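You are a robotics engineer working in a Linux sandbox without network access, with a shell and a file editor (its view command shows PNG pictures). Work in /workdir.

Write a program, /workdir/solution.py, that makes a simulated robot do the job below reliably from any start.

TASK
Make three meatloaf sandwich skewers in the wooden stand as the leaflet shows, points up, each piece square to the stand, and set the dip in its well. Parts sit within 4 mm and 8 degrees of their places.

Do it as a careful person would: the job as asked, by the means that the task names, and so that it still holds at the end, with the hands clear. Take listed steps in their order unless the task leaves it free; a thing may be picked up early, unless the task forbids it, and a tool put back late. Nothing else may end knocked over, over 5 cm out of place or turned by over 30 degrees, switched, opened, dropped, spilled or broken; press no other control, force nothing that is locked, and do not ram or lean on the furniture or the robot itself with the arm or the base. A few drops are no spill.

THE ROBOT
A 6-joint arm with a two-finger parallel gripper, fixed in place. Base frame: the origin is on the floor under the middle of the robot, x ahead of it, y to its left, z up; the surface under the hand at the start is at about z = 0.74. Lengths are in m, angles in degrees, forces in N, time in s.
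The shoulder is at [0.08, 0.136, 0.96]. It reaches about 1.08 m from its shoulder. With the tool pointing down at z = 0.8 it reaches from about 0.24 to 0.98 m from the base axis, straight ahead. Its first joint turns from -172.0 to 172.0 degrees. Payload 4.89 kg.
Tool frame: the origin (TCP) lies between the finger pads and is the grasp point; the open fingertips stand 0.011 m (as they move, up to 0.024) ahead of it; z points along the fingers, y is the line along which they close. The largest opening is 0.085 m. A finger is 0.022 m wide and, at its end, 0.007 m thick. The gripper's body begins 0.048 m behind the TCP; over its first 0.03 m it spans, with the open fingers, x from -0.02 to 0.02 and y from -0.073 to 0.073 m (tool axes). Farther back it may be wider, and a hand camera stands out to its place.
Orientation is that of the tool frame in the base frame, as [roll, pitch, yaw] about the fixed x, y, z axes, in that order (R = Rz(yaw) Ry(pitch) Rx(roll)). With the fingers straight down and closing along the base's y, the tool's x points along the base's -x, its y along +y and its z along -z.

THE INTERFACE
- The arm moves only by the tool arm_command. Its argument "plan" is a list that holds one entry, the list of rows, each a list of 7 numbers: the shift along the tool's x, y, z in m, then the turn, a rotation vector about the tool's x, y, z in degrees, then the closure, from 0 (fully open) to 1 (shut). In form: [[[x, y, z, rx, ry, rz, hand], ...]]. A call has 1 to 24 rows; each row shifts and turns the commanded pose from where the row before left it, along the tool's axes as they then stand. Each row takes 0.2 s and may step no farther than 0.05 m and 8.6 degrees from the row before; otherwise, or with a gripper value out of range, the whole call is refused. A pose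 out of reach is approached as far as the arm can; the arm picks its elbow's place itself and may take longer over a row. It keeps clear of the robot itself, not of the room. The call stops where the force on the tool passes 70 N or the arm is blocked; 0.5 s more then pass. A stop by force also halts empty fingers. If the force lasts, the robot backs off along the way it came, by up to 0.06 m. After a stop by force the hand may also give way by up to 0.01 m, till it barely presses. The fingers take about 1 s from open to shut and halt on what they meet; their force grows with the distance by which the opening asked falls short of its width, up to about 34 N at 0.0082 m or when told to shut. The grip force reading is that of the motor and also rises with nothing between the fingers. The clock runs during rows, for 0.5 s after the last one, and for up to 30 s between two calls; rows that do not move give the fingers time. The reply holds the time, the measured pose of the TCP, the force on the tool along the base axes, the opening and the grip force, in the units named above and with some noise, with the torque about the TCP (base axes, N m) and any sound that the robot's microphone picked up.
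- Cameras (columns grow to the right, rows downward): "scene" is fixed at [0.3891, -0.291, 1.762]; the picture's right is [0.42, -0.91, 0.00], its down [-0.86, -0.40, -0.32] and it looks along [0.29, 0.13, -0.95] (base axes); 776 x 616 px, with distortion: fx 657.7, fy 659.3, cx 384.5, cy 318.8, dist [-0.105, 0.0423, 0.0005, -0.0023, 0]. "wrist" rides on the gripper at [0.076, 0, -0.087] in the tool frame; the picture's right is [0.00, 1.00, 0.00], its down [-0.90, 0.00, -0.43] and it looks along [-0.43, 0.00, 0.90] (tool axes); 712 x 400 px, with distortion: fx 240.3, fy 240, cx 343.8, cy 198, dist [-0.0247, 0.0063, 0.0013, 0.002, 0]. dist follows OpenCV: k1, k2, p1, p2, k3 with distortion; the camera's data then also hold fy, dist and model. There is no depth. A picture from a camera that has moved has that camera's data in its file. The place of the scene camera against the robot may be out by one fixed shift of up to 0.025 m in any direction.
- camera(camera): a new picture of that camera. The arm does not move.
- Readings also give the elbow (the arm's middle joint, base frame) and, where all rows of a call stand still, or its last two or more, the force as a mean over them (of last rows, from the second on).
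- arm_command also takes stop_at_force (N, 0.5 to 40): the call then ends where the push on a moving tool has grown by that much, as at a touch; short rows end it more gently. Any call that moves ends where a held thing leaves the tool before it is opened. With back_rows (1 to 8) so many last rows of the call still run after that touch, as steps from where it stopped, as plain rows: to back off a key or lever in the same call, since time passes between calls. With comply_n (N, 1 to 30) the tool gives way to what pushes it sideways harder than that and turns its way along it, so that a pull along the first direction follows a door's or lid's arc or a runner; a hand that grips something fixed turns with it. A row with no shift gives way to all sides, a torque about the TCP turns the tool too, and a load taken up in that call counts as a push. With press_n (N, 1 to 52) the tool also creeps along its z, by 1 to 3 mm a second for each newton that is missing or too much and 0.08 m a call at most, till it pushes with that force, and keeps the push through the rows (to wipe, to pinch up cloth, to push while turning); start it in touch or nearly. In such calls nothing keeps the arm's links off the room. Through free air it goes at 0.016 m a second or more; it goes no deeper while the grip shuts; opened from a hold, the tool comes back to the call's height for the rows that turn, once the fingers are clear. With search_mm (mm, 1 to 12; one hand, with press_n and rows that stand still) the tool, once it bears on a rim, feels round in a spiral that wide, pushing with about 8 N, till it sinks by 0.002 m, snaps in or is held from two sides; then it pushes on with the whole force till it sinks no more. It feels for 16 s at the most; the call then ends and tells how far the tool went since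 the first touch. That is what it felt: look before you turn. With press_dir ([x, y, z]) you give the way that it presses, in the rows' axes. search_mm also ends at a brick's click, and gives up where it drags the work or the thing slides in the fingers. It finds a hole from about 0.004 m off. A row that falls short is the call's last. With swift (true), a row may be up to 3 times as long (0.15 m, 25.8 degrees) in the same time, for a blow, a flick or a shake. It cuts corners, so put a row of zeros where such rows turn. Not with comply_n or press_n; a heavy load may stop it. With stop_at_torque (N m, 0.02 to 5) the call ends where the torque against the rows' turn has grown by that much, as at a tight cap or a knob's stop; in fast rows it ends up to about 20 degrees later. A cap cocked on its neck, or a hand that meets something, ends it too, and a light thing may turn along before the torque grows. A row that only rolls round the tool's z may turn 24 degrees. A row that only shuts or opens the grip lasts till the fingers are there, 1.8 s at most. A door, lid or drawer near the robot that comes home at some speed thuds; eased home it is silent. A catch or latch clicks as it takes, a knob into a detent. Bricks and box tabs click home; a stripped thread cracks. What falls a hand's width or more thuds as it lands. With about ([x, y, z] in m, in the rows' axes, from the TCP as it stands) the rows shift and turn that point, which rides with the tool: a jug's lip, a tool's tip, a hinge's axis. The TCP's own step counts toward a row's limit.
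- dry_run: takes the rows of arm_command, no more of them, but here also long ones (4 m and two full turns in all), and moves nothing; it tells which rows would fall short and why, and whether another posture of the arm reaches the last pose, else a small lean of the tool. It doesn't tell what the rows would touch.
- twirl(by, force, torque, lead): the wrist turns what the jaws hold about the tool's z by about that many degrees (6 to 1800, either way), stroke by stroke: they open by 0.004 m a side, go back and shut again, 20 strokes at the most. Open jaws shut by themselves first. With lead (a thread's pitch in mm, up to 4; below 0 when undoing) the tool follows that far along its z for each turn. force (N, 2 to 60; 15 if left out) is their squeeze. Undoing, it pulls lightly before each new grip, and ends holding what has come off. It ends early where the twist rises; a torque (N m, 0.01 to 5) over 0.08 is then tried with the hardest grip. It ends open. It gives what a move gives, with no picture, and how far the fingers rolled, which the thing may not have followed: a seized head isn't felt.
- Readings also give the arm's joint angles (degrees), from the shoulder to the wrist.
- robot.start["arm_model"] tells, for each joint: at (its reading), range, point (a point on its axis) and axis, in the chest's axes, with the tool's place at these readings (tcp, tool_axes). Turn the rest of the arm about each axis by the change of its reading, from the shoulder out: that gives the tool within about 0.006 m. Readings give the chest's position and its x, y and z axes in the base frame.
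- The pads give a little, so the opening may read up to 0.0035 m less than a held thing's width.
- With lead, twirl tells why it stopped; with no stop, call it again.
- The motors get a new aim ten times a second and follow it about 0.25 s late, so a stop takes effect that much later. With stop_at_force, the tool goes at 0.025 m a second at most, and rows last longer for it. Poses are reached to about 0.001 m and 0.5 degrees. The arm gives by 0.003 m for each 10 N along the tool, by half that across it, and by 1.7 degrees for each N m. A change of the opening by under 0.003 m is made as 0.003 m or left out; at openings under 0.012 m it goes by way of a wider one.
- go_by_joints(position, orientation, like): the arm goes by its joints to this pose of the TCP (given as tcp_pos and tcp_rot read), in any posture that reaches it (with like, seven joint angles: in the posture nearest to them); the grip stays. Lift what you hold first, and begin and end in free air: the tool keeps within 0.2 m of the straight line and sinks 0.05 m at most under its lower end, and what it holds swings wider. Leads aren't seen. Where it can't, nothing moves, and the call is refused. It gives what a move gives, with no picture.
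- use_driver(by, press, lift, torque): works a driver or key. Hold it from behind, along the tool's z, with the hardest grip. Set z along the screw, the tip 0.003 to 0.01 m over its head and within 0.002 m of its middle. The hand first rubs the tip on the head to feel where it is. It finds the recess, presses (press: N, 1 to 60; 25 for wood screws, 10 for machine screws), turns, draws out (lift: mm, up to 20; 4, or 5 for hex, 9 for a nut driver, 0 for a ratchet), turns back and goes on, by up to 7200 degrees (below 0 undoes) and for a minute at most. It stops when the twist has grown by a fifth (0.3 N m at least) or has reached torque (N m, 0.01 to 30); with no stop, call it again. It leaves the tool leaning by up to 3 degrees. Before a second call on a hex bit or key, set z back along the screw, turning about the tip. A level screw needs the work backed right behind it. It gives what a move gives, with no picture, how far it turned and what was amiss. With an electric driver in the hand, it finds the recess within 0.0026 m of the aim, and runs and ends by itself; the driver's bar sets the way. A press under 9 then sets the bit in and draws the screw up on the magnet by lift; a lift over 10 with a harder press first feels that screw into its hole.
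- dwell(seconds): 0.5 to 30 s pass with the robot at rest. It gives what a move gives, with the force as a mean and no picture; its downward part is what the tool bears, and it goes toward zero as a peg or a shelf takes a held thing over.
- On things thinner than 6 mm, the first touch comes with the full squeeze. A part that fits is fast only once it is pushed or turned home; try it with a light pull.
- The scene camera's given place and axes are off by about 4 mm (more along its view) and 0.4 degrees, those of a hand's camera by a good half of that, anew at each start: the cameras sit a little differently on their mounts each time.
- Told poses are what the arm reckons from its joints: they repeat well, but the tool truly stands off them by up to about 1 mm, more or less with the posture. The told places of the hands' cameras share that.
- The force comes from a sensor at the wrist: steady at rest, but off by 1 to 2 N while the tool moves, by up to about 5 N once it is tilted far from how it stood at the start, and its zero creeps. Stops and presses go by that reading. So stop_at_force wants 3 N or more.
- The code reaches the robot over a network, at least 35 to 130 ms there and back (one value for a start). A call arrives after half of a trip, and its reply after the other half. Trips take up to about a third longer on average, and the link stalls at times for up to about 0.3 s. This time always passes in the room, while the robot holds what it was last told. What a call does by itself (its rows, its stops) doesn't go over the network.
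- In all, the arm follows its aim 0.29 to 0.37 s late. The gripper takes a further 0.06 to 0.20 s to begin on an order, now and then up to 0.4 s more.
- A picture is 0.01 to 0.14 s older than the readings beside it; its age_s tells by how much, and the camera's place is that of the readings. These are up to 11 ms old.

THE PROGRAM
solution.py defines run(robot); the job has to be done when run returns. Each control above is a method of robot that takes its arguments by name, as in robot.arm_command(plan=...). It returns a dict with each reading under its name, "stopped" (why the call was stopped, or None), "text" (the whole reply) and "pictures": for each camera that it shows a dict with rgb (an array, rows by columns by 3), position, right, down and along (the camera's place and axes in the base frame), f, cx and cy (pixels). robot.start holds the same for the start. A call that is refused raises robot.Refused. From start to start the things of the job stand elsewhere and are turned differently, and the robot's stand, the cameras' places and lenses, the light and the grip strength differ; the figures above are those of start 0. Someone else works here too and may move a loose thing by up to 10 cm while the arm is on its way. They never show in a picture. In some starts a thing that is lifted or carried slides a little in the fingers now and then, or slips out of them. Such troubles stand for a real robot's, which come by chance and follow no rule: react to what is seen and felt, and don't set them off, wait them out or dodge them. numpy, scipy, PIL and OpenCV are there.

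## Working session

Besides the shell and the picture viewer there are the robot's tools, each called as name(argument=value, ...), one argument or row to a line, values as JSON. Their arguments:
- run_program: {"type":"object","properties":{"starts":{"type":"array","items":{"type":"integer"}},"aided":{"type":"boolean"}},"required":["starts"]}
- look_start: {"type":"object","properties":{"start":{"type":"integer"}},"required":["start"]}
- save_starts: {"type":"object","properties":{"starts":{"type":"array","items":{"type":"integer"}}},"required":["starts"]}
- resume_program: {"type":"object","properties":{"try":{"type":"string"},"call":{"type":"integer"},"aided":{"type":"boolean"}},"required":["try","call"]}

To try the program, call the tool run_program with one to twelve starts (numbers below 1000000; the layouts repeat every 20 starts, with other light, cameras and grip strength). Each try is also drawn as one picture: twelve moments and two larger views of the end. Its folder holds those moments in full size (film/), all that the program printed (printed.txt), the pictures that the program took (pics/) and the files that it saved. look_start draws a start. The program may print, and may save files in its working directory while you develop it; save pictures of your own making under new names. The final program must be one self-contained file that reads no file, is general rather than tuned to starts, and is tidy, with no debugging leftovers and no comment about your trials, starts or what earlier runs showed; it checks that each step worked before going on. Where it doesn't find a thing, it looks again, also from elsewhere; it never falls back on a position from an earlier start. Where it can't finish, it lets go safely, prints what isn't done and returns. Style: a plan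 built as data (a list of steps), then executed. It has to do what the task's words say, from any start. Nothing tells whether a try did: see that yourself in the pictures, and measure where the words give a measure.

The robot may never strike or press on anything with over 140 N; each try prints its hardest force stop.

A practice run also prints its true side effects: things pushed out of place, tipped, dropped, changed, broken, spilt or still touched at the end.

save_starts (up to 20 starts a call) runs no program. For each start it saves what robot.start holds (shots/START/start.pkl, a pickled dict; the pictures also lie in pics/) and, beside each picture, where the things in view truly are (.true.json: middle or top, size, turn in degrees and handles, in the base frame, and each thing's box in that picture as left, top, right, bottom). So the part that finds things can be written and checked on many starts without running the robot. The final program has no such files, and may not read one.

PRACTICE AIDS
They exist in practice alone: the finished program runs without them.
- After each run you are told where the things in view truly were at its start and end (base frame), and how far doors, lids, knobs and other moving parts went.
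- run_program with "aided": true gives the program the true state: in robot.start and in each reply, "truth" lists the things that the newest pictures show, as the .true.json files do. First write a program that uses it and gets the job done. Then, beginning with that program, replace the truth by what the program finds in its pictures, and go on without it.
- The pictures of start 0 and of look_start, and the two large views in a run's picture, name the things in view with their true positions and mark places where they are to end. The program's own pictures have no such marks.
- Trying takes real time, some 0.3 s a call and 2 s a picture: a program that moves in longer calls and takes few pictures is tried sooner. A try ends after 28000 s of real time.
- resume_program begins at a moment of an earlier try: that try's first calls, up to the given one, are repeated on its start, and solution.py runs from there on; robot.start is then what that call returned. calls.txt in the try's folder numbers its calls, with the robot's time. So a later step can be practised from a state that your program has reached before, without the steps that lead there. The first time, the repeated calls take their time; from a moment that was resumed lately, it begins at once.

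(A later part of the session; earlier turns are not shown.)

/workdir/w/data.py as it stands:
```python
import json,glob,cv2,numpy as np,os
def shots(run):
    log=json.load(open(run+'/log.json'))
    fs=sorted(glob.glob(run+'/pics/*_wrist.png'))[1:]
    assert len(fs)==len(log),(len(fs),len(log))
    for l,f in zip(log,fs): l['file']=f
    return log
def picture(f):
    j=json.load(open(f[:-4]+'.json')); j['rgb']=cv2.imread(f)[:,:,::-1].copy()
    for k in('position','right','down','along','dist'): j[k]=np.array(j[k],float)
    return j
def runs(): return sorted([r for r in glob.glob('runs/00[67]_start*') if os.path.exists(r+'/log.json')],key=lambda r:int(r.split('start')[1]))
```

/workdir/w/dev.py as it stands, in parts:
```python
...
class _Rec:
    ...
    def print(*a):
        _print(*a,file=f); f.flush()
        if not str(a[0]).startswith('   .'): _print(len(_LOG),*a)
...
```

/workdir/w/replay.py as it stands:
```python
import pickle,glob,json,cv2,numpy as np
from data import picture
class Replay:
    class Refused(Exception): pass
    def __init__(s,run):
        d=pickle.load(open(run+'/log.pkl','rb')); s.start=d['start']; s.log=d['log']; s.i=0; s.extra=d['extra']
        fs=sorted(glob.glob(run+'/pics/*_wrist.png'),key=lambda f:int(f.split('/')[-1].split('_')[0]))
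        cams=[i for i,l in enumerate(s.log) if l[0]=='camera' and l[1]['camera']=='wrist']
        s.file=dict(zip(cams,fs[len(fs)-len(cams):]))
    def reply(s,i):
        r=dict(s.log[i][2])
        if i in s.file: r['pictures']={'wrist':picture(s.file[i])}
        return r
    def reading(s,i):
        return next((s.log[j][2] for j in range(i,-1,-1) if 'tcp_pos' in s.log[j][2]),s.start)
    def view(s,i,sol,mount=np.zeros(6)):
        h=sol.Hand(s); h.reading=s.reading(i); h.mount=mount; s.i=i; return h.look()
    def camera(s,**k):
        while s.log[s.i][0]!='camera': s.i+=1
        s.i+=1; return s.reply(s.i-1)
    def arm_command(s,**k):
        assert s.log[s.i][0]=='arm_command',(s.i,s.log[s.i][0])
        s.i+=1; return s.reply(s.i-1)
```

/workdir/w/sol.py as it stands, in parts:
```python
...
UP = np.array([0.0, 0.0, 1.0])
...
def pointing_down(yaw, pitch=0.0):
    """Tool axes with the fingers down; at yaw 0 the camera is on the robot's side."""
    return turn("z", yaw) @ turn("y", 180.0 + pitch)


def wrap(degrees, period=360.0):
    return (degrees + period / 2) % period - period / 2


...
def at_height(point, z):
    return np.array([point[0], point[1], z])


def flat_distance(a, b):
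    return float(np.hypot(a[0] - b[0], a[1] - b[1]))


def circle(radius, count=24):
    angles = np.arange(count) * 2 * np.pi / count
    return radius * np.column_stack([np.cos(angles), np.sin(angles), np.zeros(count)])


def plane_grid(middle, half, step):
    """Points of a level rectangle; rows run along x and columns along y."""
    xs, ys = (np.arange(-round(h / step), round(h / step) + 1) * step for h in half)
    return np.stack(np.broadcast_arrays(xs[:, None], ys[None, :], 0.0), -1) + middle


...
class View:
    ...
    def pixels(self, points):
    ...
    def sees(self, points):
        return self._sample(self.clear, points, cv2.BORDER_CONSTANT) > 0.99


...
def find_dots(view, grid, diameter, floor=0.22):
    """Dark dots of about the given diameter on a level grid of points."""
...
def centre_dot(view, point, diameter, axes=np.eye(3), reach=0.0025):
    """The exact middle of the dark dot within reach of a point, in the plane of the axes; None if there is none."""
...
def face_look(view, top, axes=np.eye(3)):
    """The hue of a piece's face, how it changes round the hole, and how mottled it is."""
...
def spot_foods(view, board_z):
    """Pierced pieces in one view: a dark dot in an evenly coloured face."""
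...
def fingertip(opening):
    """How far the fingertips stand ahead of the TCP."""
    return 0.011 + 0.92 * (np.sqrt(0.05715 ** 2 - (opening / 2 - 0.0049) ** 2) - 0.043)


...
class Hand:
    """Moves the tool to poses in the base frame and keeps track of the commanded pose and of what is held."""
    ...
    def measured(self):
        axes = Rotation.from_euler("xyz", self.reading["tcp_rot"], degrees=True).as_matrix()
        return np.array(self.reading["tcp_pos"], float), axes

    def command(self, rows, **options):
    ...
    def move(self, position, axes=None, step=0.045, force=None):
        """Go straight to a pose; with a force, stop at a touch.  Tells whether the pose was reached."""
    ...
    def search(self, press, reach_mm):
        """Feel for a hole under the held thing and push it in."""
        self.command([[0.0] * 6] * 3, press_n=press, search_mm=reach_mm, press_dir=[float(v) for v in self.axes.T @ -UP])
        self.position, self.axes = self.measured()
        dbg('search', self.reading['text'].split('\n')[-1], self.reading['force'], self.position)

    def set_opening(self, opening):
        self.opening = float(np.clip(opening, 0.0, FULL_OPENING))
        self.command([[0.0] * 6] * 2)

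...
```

```bash
cd /workdir && cat > w/t_miss.py <<'E'
import sys,numpy as np,cv2
sys.path.insert(0,'w')
import sol
from replay import Replay
np.set_printoptions(precision=3,suppress=True,linewidth=170)
R=Replay('runs/011_start41')
mount=np.r_[np.array([0.4915,-0.0184,0.0554])/1e3,np.radians([0.2237,0.0192,0.1313])]
P=np.array([0.51,-0.459,0.759]); ims=[]
for i in range(21,80):
    if i in R.file:
        v=R.view(i,sol,mount)
        if v.sees(P[None,None])[0,0] and np.linalg.norm((P-v.position)[:2])<0.42:
            px=v.pixels(P).astype(int)
            c=cv2.getRectSubPix(v.rgb,(50,50),tuple(map(float,px)))
            dots=sol.find_dots(v,sol.plane_grid(sol.at_height(P,0.764),(0.02,0.02),0.001),0.007,0.05)
            s=[x for x in sol.spot_foods(v,0.7517) if sol.flat_distance(x.point,P)<0.025]
            look=sol.face_look(v,dots[0]) if dots else None
            print(i,v.position,len(dots),look,[ (x.point) for x in s], None if not dots else sol.centre_dot(v,dots[0],0.007))
            im=cv2.resize(c,None,fx=5,fy=5,interpolation=cv2.INTER_CUBIC).clip(0,255).astype(np.uint8)[:,:,::-1].copy(); cv2.putText(im,str(i),(3,15),0,.5,(0,0,255)); ims.append(im)
while len(ims)%5: ims.append(ims[0]*0)
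cv2.imwrite('w/a.png',np.vstack([np.hstack(ims[k:k+5]) for k in range(0,len(ims),5)]))
E
python3 w/t_miss.py
```

```text
27 [ 0.524 -0.213  1.141] 2 (array([-0.115, -0.48 ], dtype=float32), np.float32(0.21777722), np.float32(0.021807194)) [] [ 0.509 -0.459  0.764]
29 [ 0.524 -0.434  1.142] 1 (array([-0.082, -0.599], dtype=float32), np.float32(0.024443816), np.float32(0.01171422)) [array([ 0.51 , -0.461,  0.764])] [ 0.51  -0.461  0.764]
44 [ 0.605 -0.104  1.143] 0 None [] None
46 [ 0.607 -0.323  1.143] 0 None [] None
48 [ 0.606 -0.544  1.143] 0 None [] None
50 [ 0.426 -0.545  1.143] 1 (array([-0.096, -0.56 ], dtype=float32), np.float32(0.022435717), np.float32(0.010362387)) [array([ 0.51 , -0.462,  0.764])] [ 0.51  -0.462  0.764]
52 [ 0.426 -0.323  1.142] 1 (array([-0.123, -0.476], dtype=float32), np.float32(0.0440255), np.float32(0.013364553)) [array([ 0.509, -0.46 ,  0.764])] [ 0.509 -0.459  0.764]
54 [ 0.426 -0.103  1.142] 0 None [] None
75 [ 0.484 -0.654  1.141] 1 (array([-0.116, -0.453], dtype=float32), np.float32(0.021899862), np.float32(0.010967493)) [array([ 0.51 , -0.464,  0.764])] [ 0.51  -0.464  0.764]
```

View /workdir/w/a.png

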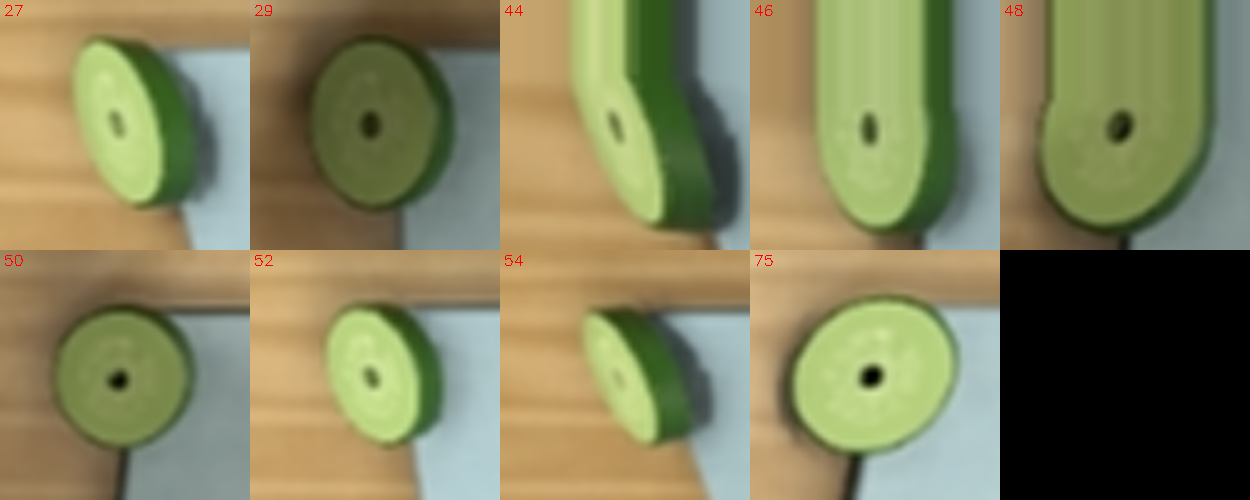

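```bash
cd /workdir && cat > w/t_hues.py <<'E'
import sys,numpy as np,cv2,re,glob,pickle,os
sys.path.insert(0,'w')
import sol
from replay import Replay
from multiprocessing import Pool
def work(r):
    R=Replay(r); txt=open(r+'/full.txt').read()
    m=re.search(r'stand \[(.*?)\] (\S+) \[(.*?)\] \[(.*?)\]',txt); f=lambda s:np.array(s.split(),float)
    mount=np.r_[f(m[3])/1e3,np.radians(f(m[4]))]
    cast=f(re.search(r'stock \d+ \[.*?\] \[(.*?)\]',txt)[1])
    out=[]
    for i in sorted(R.file)[:230]:
        T=[t for t in R.log[i][2].get('truth',[]) if t['name'].split()[0] in ('toast','meatloaf','cheese','tomato','cucumber')]
        if not T or i<21: continue
        v=R.view(i,sol,mount)
        for t in T:
            P=np.array(t['centre'])+[0,0,t['size'][2]/2]
            d=P-v.position
            if np.hypot(*d[:2])>1.1*-d[2] or not v.sees(P+sol.circle(.016,8)).all() or P[2]>0.775: continue
            dots=sol.find_dots(v,sol.plane_grid(P,(0.012,0.012),0.001),0.007)
            if dots:
                h,u,mo=sol.face_look(v,dots[0])
                out.append((t['name'].split()[0],r,i,tuple(t['centre']),t.get('tilt'),h-cast,u,mo,np.linalg.norm(d)))
    return out
rs=[r for r in sorted(glob.glob('runs/01[1-9]_*')) if os.path.exists(r+'/full.txt') and 'stock' in open(r+'/full.txt').read()]
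res=sum(Pool(2).map(work,rs),[])
pickle.dump(res,open('w/hues.pkl','wb'))
im=np.full((900,1000,3),255,np.uint8)
col=dict(toast=(0,140,255),meatloaf=(60,60,120),cheese=(0,210,210),tomato=(0,0,255),cucumber=(0,160,0))
pt=lambda h:(int(250+h[0]*500),int(60-h[1]*500))
for x in np.arange(-.4,1.5,.2): cv2.line(im,pt((x,.1)),pt((x,-1.7)),(230,230,230)); cv2.putText(im,'%.1f'%x,pt((x,.05)),0,.4,(0,0,0))
for y in np.arange(-1.6,.1,.2): cv2.line(im,pt((-.5,y)),pt((1.5,y)),(230,230,230)); cv2.putText(im,'%.1f'%y,pt((-.5,y)),0,.4,(0,0,0))
for x in res:
    if x[6]<0.15+0.3*np.linalg.norm(x[5])**2: cv2.circle(im,pt(x[5]),2,col[x[0]],-1)
for k in sol.FOODS: cv2.circle(im,pt(k.hue),int(500*.36*np.linalg.norm(k.hue)),(0,0,0),1)
cv2.imwrite('w/a.png',im); print(len(res))
E
time python3 w/t_hues.py
```

```text
2953
real	0m34.061s
user	0m32.615s
sys	0m1.095s
```

View /workdir/w/a.png

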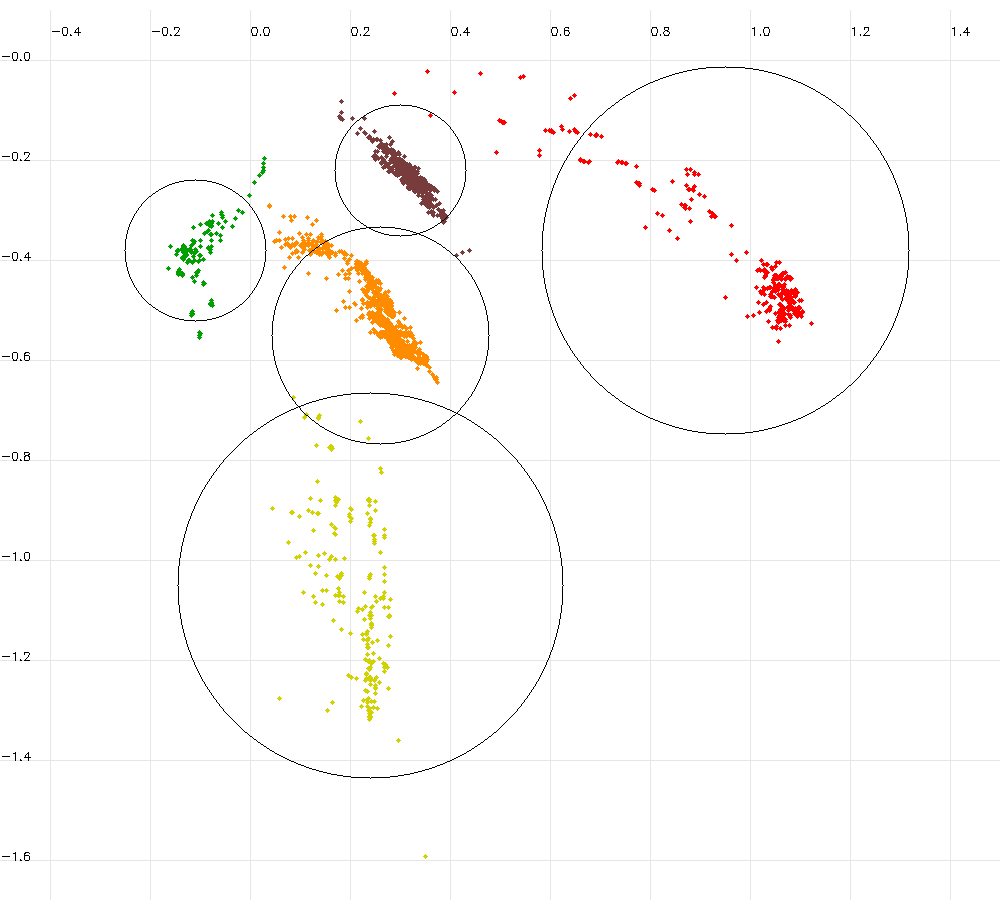

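```bash
cd /workdir && for s in 41 43 45 48 58 42; do echo == $s; grep "grip tomato\|take tomato" runs/011_start$s/full.txt | awk '{ if ($3=="take") printf "\n take h%s | ", $(NF-6); else printf "%s/%.1f/%s  ", $5,$6*1000,$7 }'; echo; done; cat w/exp1.py | head -40; cat runs/012_start43/printed.txt | head -40 | cut -c1-200
```

```text
== 41

 take h-0.0 | 42.7/42.9/1.2  41.5/42.1/2.5  40.8/41.6/1.8  39.8/39.7/2.8  
 take h-0.0 | 42.7/43.2/1.2  41.5/42.1/0.1  40.0/41.3/2.4  
 take h-0.0 | 42.7/43.2/1.2  41.5/42.4/2.2  40.7/41.3/1.4  39.6/39.2/2.1  
 take h-0.0 | 42.7/43.2/0.6  41.3/42.1/2.3  40.5/41.3/1.8  39.6/40.0/1.7  
 take h-0.0 | 42.7/43.2/0.6  41.3/42.1/2.2  40.5/45.1/1.7  
 take h-0.0 | 42.7/43.2/2.0  41.8/42.9/1.3  40.7/41.3/2.0  39.8/39.2/1.8  
== 43

 take h-0.0 | 42.7/43.6/1.6  41.7/42.0/1.1  40.5/41.6/2.2  39.6/40.0/1.7  
 take h-0.0 | 42.7/42.0/2.4  42.0/41.6/2.6  41.3/42.4/1.6  40.2/40.8/1.6  
 take h-0.0 | 42.7/43.6/2.2  41.9/42.8/1.7  40.9/41.6/0.4  
 take h-0.0 | 42.7/42.8/0.6  41.3/41.6/0.6  39.9/40.8/0.6  
 take h-0.0 | 42.7/42.8/0.1  41.1/42.4/1.8  40.2/40.8/2.1  
 take h-0.0 | 
== 45

 take h-0.0 | 42.7/43.2/1.5  41.6/42.4/0.9  40.3/41.3/1.6  
 take h-0.0 | 42.7/43.2/0.1  41.1/41.5/1.7  40.1/39.6/2.2  
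 take h-0.0 | 42.7/42.8/1.0  41.5/42.4/0.1  39.9/39.1/2.5  
 take h-0.0 | 42.7/43.9/0.9  41.4/42.4/0.9  40.1/41.3/1.5  
 take h-0.0 | 42.7/43.7/1.9  41.8/42.0/1.8  40.8/41.5/1.5  39.7/40.4/2.7  
 take h-0.0 | 42.7/43.9/1.7  41.7/42.4/2.3  40.9/41.3/0.3  
== 48

 take h-0.0 | 42.7/43.0/1.8  41.7/42.0/2.2  40.9/41.6/2.4  40.2/40.9/1.8  
 take h-0.0 | 42.7/43.0/2.6  42.0/42.7/2.0  41.1/40.3/2.3  40.3/41.3/2.3  39.6/39.5/2.5  
 take h-0.0 | 42.7/43.0/2.2  41.9/42.7/2.2  41.1/41.6/0.1  
 take h-0.0 | 42.7/43.0/1.8  41.7/42.3/2.0  40.8/40.3/1.6  39.8/40.9/2.1  
 take h-0.0 | 42.7/43.0/1.6  41.7/42.3/0.1  40.1/40.9/2.3  
 take h-0.0 | 42.7/43.0/0.9  41.4/42.0/0.1  39.8/40.3/1.7  
== 58

 take h-0.0 | 42.7/43.2/1.9  41.8/42.3/2.1  40.9/43.2/0.4  
 take h-0.0 | 42.7/43.2/1.1  41.5/40.3/1.2  40.3/40.9/1.6  
 take h-0.0 | 42.7/42.9/1.5  41.6/42.0/0.3  40.1/40.3/1.7  
 take h-0.0 | 42.7/42.9/1.2  41.5/42.0/1.4  40.4/40.9/0.0  
 take h-0.0 | 42.7/42.9/0.1  41.1/41.2/1.2  40.0/40.9/2.3  
 take h-0.0 | 42.7/42.3/0.1  41.1/41.5/0.1  39.6/40.0/2.3  
== 42

 take h-15.0 | 42.7/43.2/1.9  41.8/40.3/1.9  40.8/41.6/2.7  

def run(robot):
    np.set_printoptions(precision=1,suppress=True,linewidth=200)
    h=Hand(robot)
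    def find(name,near):
        h.move([near[0],near[1],0.95],pointing_down(0))
        return [t for t in robot.camera(camera='wrist')['truth'] if name in t['name']][0]
    for name,near,w,asks in (('tomato',(0.527,-0.406),0.046,(44.0,43.2,42.4)),('cucumber',(0.59,-0.564),0.044,(42.1,))):
        t=find(name,near)
        for rel,ov in ((0,7.3),(9,7.3),(18,7.3),(27,7.3),(0,4.5),(18,4.5),(0,9.0),(18,9.0)):
            c=np.array(t['centre']); hd=wrap(t['yaw']+rel,180)
            h.set_opening(0.056)
            h.move(c+UP*0.06,pointing_down(hd))
            h.move(c+UP*(0.005-ov/1000+fingertip(w)),step=0.005,force=5)
            line='%s rel %d ov %.1f:'%(name,rel,ov)
            for a in asks:
                h.set_opening(a/1000); R=[]
                for k in range(4):
                    R.append('%.1f/%.1f'%(h.reading['width']*1e3,h.reading['finger_force'])); h.command([[0.]*6])
                line+='  [%.1f] '%a+' '.join(R)
                h.set_opening(0.05)
            h.move(c+UP*0.06)
            t2=[x for x in robot.camera(camera='wrist')['truth'] if name in x['name']][0]
            print(line,'dyaw',t2['yaw']-t['yaw']); t=t2
tomato rel 0 ov 7.3:  [44.0] 44.8/1.0 44.8/1.1 44.8/1.3 44.8/1.4  [43.2] 42.4/2.3 42.0/1.9 42.0/1.7 42.0/2.2  [42.4] 42.4/0.0 43.2/1.4 43.2/1.0 43.2/2.2 dyaw 0.0
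tomato rel 9 ov 7.3:  [44.0] 44.0/0.6 44.0/0.9 44.0/1.4 44.0/1.2  [43.2] 43.2/0.8 43.2/1.1 43.6/1.2 43.2/0.8  [42.4] 42.8/0.9 42.8/0.7 42.8/0.7 42.8/1.2 dyaw 1.0
tomato rel 18 ov 7.3:  [44.0] 44.4/0.1 44.4/1.0 44.8/1.0 44.8/0.9  [43.2] 49.2/1.3 44.0/1.2 43.6/0.8 43.6/0.4  [42.4] 43.2/0.9 43.2/1.0 43.2/1.1 43.2/1.3 dyaw 0.0
tomato rel 27 ov 7.3:  [44.0] 44.4/1.2 44.4/0.8 44.4/1.6 44.4/1.1  [43.2] 43.6/1.1 43.6/0.4 43.6/1.2 43.6/1.2  [42.4] 42.8/1.1 42.8/0.4 42.8/1.3 43.2/1.1 dyaw -1.0
tomato rel 0 ov 4.5:  [44.0] 44.0/0.2 44.0/0.2 44.0/0.0 44.0/0.0  [43.2] 43.2/1.4 43.6/1.6 43.6/2.0 43.6/1.6  [42.4] 43.2/1.7 43.2/2.0 42.8/1.3 43.2/2.2 dyaw 0.0
tomato rel 18 ov 4.5:  [44.0] 44.0/1.6 44.0/1.2 44.0/1.0 44.0/0.9  [43.2] 43.2/1.2 43.6/0.9 43.6/0.9 43.6/1.0  [42.4] 42.8/1.2 42.8/1.6 42.8/1.1 42.8/1.5 dyaw 0.0
tomato rel 0 ov 9.0:  [44.0] 43.6/0.1 43.6/0.0 43.6/0.2 43.6/0.0  [43.2] 43.6/0.0 43.6/0.1 43.6/0.1 43.6/0.1  [42.4] 43.2/1.1 43.2/1.4 43.2/2.0 43.2/1.6 dyaw 0.0
tomato rel 18 ov 9.0:  [44.0] 44.8/1.4 44.8/1.3 44.8/0.9 44.8/0.8  [43.2] 43.6/0.2 43.6/0.8 43.6/0.9 43.6/1.3  [42.4] 42.8/0.5 42.8/1.5 42.8/0.6 42.8/1.1 dyaw 0.0
cucumber rel 0 ov 7.3:  [42.1] 42.4/1.2 42.4/1.6 42.4/1.2 42.4/1.5 dyaw 0.0
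cucumber rel 9 ov 7.3:  [42.1] 43.2/3.0 43.2/3.6 43.2/3.1 43.2/3.5 dyaw 0.0
cucumber rel 18 ov 7.3:  [42.1] 43.6/4.1 43.6/3.9 43.6/4.2 43.6/4.1 dyaw 0.0
cucumber rel 27 ov 7.3:  [42.1] 43.6/2.7 43.6/2.6 43.6/2.9 43.6/2.9 dyaw 0.0
cucumber rel 0 ov 4.5:  [42.1] 42.8/1.6 42.8/1.1 42.8/1.7 42.8/2.3 dyaw 0.0
cucumber rel 18 ov 4.5:  [42.1] 44.4/0.0 42.8/3.7 42.8/3.6 42.8/3.4 dyaw 0.0
cucumber rel 0 ov 9.0:  [42.1] 42.4/0.1 42.4/0.0 42.4/0.0 42.4/0.1 dyaw 0.0
cucumber rel 18 ov 9.0:  [42.1] 42.4/0.1 42.8/0.6 42.8/0.4 42.8/0.8 dyaw 0.0
```

```bash
cd /workdir && cat > w/exp2.py <<'E'

def run(robot):
    np.set_printoptions(precision=1,suppress=True,linewidth=200)
    h=Hand(robot)
    def truth(name): return [t for t in robot.camera(camera='wrist')['truth'] if name in t['name']][0]
    name='tomato'
    c=np.array([t for t in robot.start['truth'] if name in t['name']][0]['centre'])
    h.move(at_height(c,0.95),pointing_down(0))
    t=truth(name); c0=np.array(t['centre']); ds=[]
    for ask in (44.2,43.6,43.0,42.4):
      line='ask %.1f'%ask
      for rel,ov in ((0,7.3),(9,7.3),(18,7.3),(0,5.5),(18,5.5)):
        c=np.array(t['centre']); hd=wrap(t['yaw']+rel,36)
        h.set_opening(0.056)
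        h.move(c+UP*0.04,pointing_down(hd))
        g=c+UP*(0.005-ov/1000+fingertip(0.046))
        h.move(g,step=0.005,force=5)
        h.set_opening(ask/1000); F=[h.reading['finger_force']]; st=0
        def rel_pos():
            p,A=h.measured(); return A.T@(np.array(truth(name)['centre'])-p)*1e3
        a=rel_pos()
        for rows in ([[0,0,-.005,0,0,0]]*2,[[0,.045,0,0,0,7]]*3+[[0,-.045,0,0,0,-7]]*3+[[0]*6]*2,[[0]*6]*24,[[0]*6]*24):
            st+=bool(h.command(rows)); F.append(h.reading['finger_force'])
        b=rel_pos()
        line+='\n   rel %d ov %.1f d%s F%s st%d'%(rel,ov,b-a,F,st)
        h.move(at_height(c0,g[2]+0.01),pointing_down(hd)); h.move(at_height(c0,g[2]+(b-a)[2].clip(0,3)/1e3),step=0.004,force=4)
        h.set_opening(0.056); h.move(c0+UP*0.05); t=truth(name)
      print(line)
E
cat w/sol.py w/exp2.py > solution.py
```

```text
(no output)
```

run_program(
  starts=[43,58],
  aided=true,
)

```text
start 43: the program crashed; ended at 25 s after 13 calls; force stops 0; side effects: sk tomato is still touched; picture: runs/013_start43/film.png
truly, at the start (base frame, m): dip pot middle [0.462, -0.287, 0.771], turned -169.0 degrees; toast square middle [0.511, -0.01, 0.759], turned 78.0 degrees; toast square middle [0.501, 0.199, 0.758], turned 33.0 degrees; steel skewer middle [0.71, -0.081, 0.804], turned -90.0 degrees; meatloaf square middle [0.454, -0.376, 0.76], turned 43.0 degrees; tomato slice middle [0.527, -0.406, 0.757], turned -75.0 degrees; toast square middle [0.695, -0.005, 0.759], turned 165.0 degrees; toast square middle [0.597, 0.114, 0.759], turned -127.0 degrees; steel skewer middle [0.71, -0.126, 0.804], turned -90.0 degrees; meatloaf square middle [0.722, -0.498, 0.76], turned -44.0 degrees; cheese square middle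 [0.499, -0.52, 0.753], turned -141.0 degrees; toast square middle [0.715, 0.194, 0.759], turned 164.0 degrees; toast square middle [0.76, 0.103, 0.756], turned -83.0 degrees; steel skewer middle [0.71, -0.171, 0.804], turned -90.0 degrees; meatloaf square middle [0.498, -0.183, 0.76], turned 27.0 degrees; cucumber slice middle [0.59, -0.564, 0.745], turned -140.0 degrees
truly, at the end (base frame, m): dip pot middle [0.462, -0.287, 0.771], turned -169.0 degrees; toast square middle [0.511, -0.01, 0.759], turned 78.0 degrees; toast square middle [0.501, 0.199, 0.758], turned 33.0 degrees; steel skewer middle [0.71, -0.081, 0.804], turned -90.0 degrees; meatloaf square middle [0.454, -0.376, 0.76], turned 43.0 degrees; tomato slice middle [0.511, -0.402, 0.777], turned -75.0 degrees; toast square middle [0.695, -0.005, 0.759], turned 165.0 degrees; toast square middle [0.597, 0.114, 0.759], turned -127.0 degrees; steel skewer middle [0.71, -0.126, 0.804], turned -90.0 degrees; meatloaf square middle [0.722, -0.498, 0.76], turned -44.0 degrees; cheese square middle [0.499, -0.52, 0.753], turned -141.0 degrees; toast square middle [0.715, 0.194, 0.759], turned 164.0 degrees; toast square middle [0.76, 0.103, 0.756], turned -83.0 degrees; steel skewer middle [0.71, -0.171, 0.804], turned -90.0 degrees; meatloaf square middle [0.498, -0.183, 0.76], turned 27.0 degrees; cucumber slice middle [0.59, -0.564, 0.745], turned -140.0 degrees
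Traceback (most recent call last):
  File "solution.py", line 1580, in run
    h.move(at_height(c0,g[2]+0.01),pointing_down(hd)); h.move(at_height(c0,g[2]+(b-a)[2].clip(0,3)/1e3),step=0.004,force=4)
    ~~~~~~^^^^^^^^^^^^^^^^^^^^^^^^^^^^^^^^^^^^^^^^^^^
  File "solution.py", line 903, in move
    raise Trouble(f"the arm did not get there ({stopped})")
<run_path>.Trouble: the arm did not get there (None)

start 58: the program crashed; ended at 25 s after 13 calls; force stops 0; side effects: none; picture: runs/013_start58/film.png
truly, at the start (base frame, m): dip pot middle [0.552, -0.31, 0.771], turned -99.0 degrees; toast square middle [0.661, 0.0, 0.759], turned -111.0 degrees; toast square middle [0.587, 0.154, 0.756], turned -118.0 degrees; steel skewer middle [0.81, -0.131, 0.804], turned -90.0 degrees; meatloaf square middle [0.542, -0.467, 0.76], turned 11.0 degrees; tomato slice middle [0.687, -0.445, 0.757], turned 25.0 degrees; toast square middle [0.62, -0.093, 0.759], turned 132.0 degrees; toast square middle [0.686, 0.148, 0.758], turned 24.0 degrees; steel skewer middle [0.81, -0.176, 0.804], turned -90.0 degrees; meatloaf square middle [0.801, -0.284, 0.76], turned -135.0 degrees; cheese square middle [0.811, -0.446, 0.757], turned -3.0 degrees; toast square middle [0.786, 0.119, 0.759], turned -121.0 degrees; toast square middle [0.815, -0.064, 0.759], turned 177.0 degrees; steel skewer middle [0.81, -0.221, 0.804], turned -90.0 degrees; meatloaf square middle [0.592, -0.24, 0.76], turned -158.0 degrees; cucumber slice middle [0.815, -0.629, 0.745], turned -109.0 degrees
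truly, at the end (base frame, m): dip pot middle [0.552, -0.31, 0.771], turned -99.0 degrees; toast square middle [0.655, 0.019, 0.759], turned -92.0 degrees; toast square middle [0.587, 0.154, 0.756], turned -118.0 degrees; steel skewer middle [0.81, -0.131, 0.804], turned -90.0 degrees; meatloaf square middle [0.542, -0.467, 0.76], turned 11.0 degrees; tomato slice middle [0.672, -0.5, 0.757], turned 23.0 degrees; toast square middle [0.62, -0.093, 0.759], turned 132.0 degrees; toast square middle [0.686, 0.148, 0.758], turned 24.0 degrees; steel skewer middle [0.81, -0.176, 0.804], turned -90.0 degrees; meatloaf square middle [0.802, -0.283, 0.76], turned -136.0 degrees; cheese square middle [0.811, -0.446, 0.757], turned -3.0 degrees; toast square middle [0.786, 0.119, 0.759], turned -121.0 degrees; toast square middle [0.815, -0.064, 0.759], turned 177.0 degrees; steel skewer middle [0.81, -0.221, 0.804], turned -90.0 degrees; meatloaf square middle [0.592, -0.24, 0.76], turned -158.0 degrees; cucumber slice middle [0.815, -0.629, 0.745], turned -109.0 degrees
Traceback (most recent call last):
  File "solution.py", line 1580, in run
    h.move(at_height(c0,g[2]+0.01),pointing_down(hd)); h.move(at_height(c0,g[2]+(b-a)[2].clip(0,3)/1e3),step=0.004,force=4)
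    ~~~~~~^^^^^^^^^^^^^^^^^^^^^^^^^^^^^^^^^^^^^^^^^^^
  File "solution.py", line 903, in move
    raise Trouble(f"the arm did not get there ({stopped})")
<run_path>.Trouble: the arm did not get there (None)
```

```bash
cd /workdir && python3 - <<'E'
import re,glob,numpy as np
for f in sorted(glob.glob('runs/011*/full.txt')):
    for l in open(f):
        m=re.search(r'load (\w+) \[(.*?)\] (None|\[(.*?)\])',l)
        if m and (m[4] is None or np.linalg.norm(np.array(m[4].split(),float))>0.9): print(f[5:16],l.strip()[:130])
E
for r in runs/009_start40 runs/009_start51 runs/009_start53; do python3 w/t_held.py $r | awk '{print substr($0,1,175)}' | grep -v "^steel" | head -18; done | cut -c1-10,26-175 | head -40
```

```text
011_start42 . 397 load tomato [ 1.0593  0.0625 14.1031] [2.4219 0.0156 0.0042] 1.1
011_start46 . 210 load toast [ 0.3344  0.75   12.3248] [ 0.2187 -0.875   0.0004] 4.1
011_start46 . 237 load meatloaf [ 0.0036 -0.     10.8248] [-0.0625  1.     -0.0001] 3.2
011_start48 . 307 load meatloaf [ 0.214  -0.      9.1913] [-0.125   0.9062 -0.0002] 4.7
011_start58 . 193 load toast [-0.1385  0.5    11.8785] [0.9375 0.1875 0.    ] 3.8
011_start58 . 316 load meatloaf [ 0.2013  0.     11.1545] [ 0.4375  0.875  -0.    ] 4.0
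runs/009_s
toast    [k 43.3 w 44.4 F 4.9 | 141 [-0.7 -0.4 16.8] t0 | 144 [-0.3 -0.3 16.6] t1 | 148 [-0.2  0.2 16.8] t2
toast    [k 43.3 w 44.8 F 4.2 | 172 [-1.1 -0.2 19. ] t0 | 175 [-0.6 -0.1 18.6] t2 | 179 [-0.4  0.3 18.7] t1
toast    [k 43.3 w 44.8 F 3.3 | 203 [-0.5 -0.6 18.8] t0 | 206 [-0.3  0.2 18.6] t2 | 210 [ 0.3  0.4 19.2] t1
meatloaf [k 42.3 w 44.0 F 3.6 | 234 [-0.4 -0.7 18.3] t0 | 237 [-0.9  0.5 18.6] t0 | 241 [-0.8  0.  18.4] t0
meatloaf [k 42.3 w 43.6 F 4.2 | 265 [-0.1 -0.2 17.1] t0 | 268 [-0.9 -0.5 17.7] t2 | 272 [-0.9 -0.5 17.3] t1
meatloaf [k 42.3 w 44.0 F 4.8 | 314 [-0.3  0.3 18.3] t0 | 317 [-0.   0.5 17.6] t1 | 321 [-0.3  0.6 18.2] t1
 DROP@343
tomato   [k 43.3 w 44.4 F 1.2 | 359 [-0.1 -0.6 19.5] t0 | 362 [ 0.3 -0.6 19.6] t1 | 366 [ 0.1  0.4 19.3] t1
 DROP@389
cheese   [k 44.3 w 46.4 F 6.2 | 420 [ 0.2 -0.3 17.6] t0 | 423 [-0.4 -0.4 18.4] t3 | 427 [-0.6 -0.5 17.7] t1
cucumber [k 41.3 w 43.2 F 6.3 | 451 [-0.4  0.3 18.4] t0 | 455 [-0.3  0.  19. ] t3
cucumber [k 41.3 w 42.8 F 7.7 | 473 [-0.4  0.2 18.3] t0 | 477 [-0.3 -0.4 18.3] t8
cucumber [k 41.3 w 43.2 F 5.4 | 495 [-0.  -0.4 19. ] t0 | 499 [-0.6 -0.4 18.9] t5
cucumber [k 41.3 w 43.2 F 5.7 | 517 [-0.5 -0.  18.9] t0 | 521 [-1.1 -0.6 18.8] t4
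cucumber [k 41.3 w 42.8 F 8.5 | 539 [-0.9 -0.5 19.1] t0 | 542 [-0.3  0.6 19.4] t3 | 546 [-0.3  0.6 19.7] t1
toast    [k 43.3 w 44.8 F 4.1 | 570 [-0.8 -0.2 18.2] t0 | 573 [-0.7  0.5 18.7] t1 | 577 [-0.8 -0.2 18. ] t2
toast    [k 43.3 w 44.8 F 3.6 | 601 [-0.9 -0.1 18.5] t0 | 604 [-0.9 -0.2 18.6] t2 | 608 [-0.8 -0.6 18.6] t1
runs/009_s
toast    [k 43.3 w 44.5 F 4.4 | 141 [-0.7  0.1 17.5] t0 | 144 [-1.2 -0.3 18.1] t2 | 148 [-0.6 -0.3 17.5] t1
toast    [k 43.3 w 44.9 F 4.3 | 172 [-0.7 -0.  17.8] t0 | 175 [-0.4 -0.1 17.9] t1 | 179 [-0.9  0.1 17.6] t1
toast    [k 43.3 w 44.5 F 4.3 | 203 [-0.3  0.4 18.8] t0 | 206 [-0.3  0.3 18.2] t2 | 210 [-0.3 -0.4 18.5] t0
meatloaf [k 42.3 w 43.9 F 4.6 | 234 [-0.3 -0.5 16.8] t0 | 237 [ 0.1 -0.3 16.7] t1 | 241 [ 0.3 -0.3 17.5] t1
meatloaf [k 42.3 w 43.9 F 4.3 | 265 [-1.  -0.9 17. ] t0 | 268 [-1.3 -0.1 18.2] t0 | 272 [-2.   0.4 17.9] t1
runs/009_s
toast    [k 43.3 w 44.5 F 4.9 | 141 [-0.6  0.4 19.4] t25 | 144 [-0.7  0.  18.9] t2 | 148 [-0.7  0.2 19.3] t1
toast    [k 43.3 w 44.9 F 4.2 | 203 [-0.5 -0.5 18.9] t0 | 206 [-0.3  0.4 18.6] t2 | 210 [-0.7  0.4 19.3] t2
toast    [k 43.3 w 44.9 F 3.3 | 234 [-0.8  0.3 18.4] t0 | 237 [-1.  -0.3 18.4] t0 | 241 [-0.5 -0.3 18.1] t2
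meatloaf [k 42.3 w 44.1 F 4.2 | 265 [ 0.1  0.2 18.9] t0 | 268 [ 0.5 -0.3 18.6] t1 | 272 [ 0.2  0.2 18.5] t1
meatloaf [k 42.3 w 44.1 F 4.0 | 296 [-0.5 -0.5 18.8] t0 | 299 [-0.2  0.2 18.4] t3 | 303 [-0.5 -0.4 18.6] t2
meatloaf [k 42.3 w 44.1 F 3.1 | 327 [ 0.7  0.5 19.4] t0 | 330 [ 0.3 -0.6 19.1] t1 | 334 [ 0.4 -0.2 18.6] t1
 DROP@356
tomato   [k 43.3 w 44.1 F 0.8 | 386 [ 3.9 -0.3 22.2] t0 | 390 [ 3.3 -0.1 21.9] t3
 DROP@406
```

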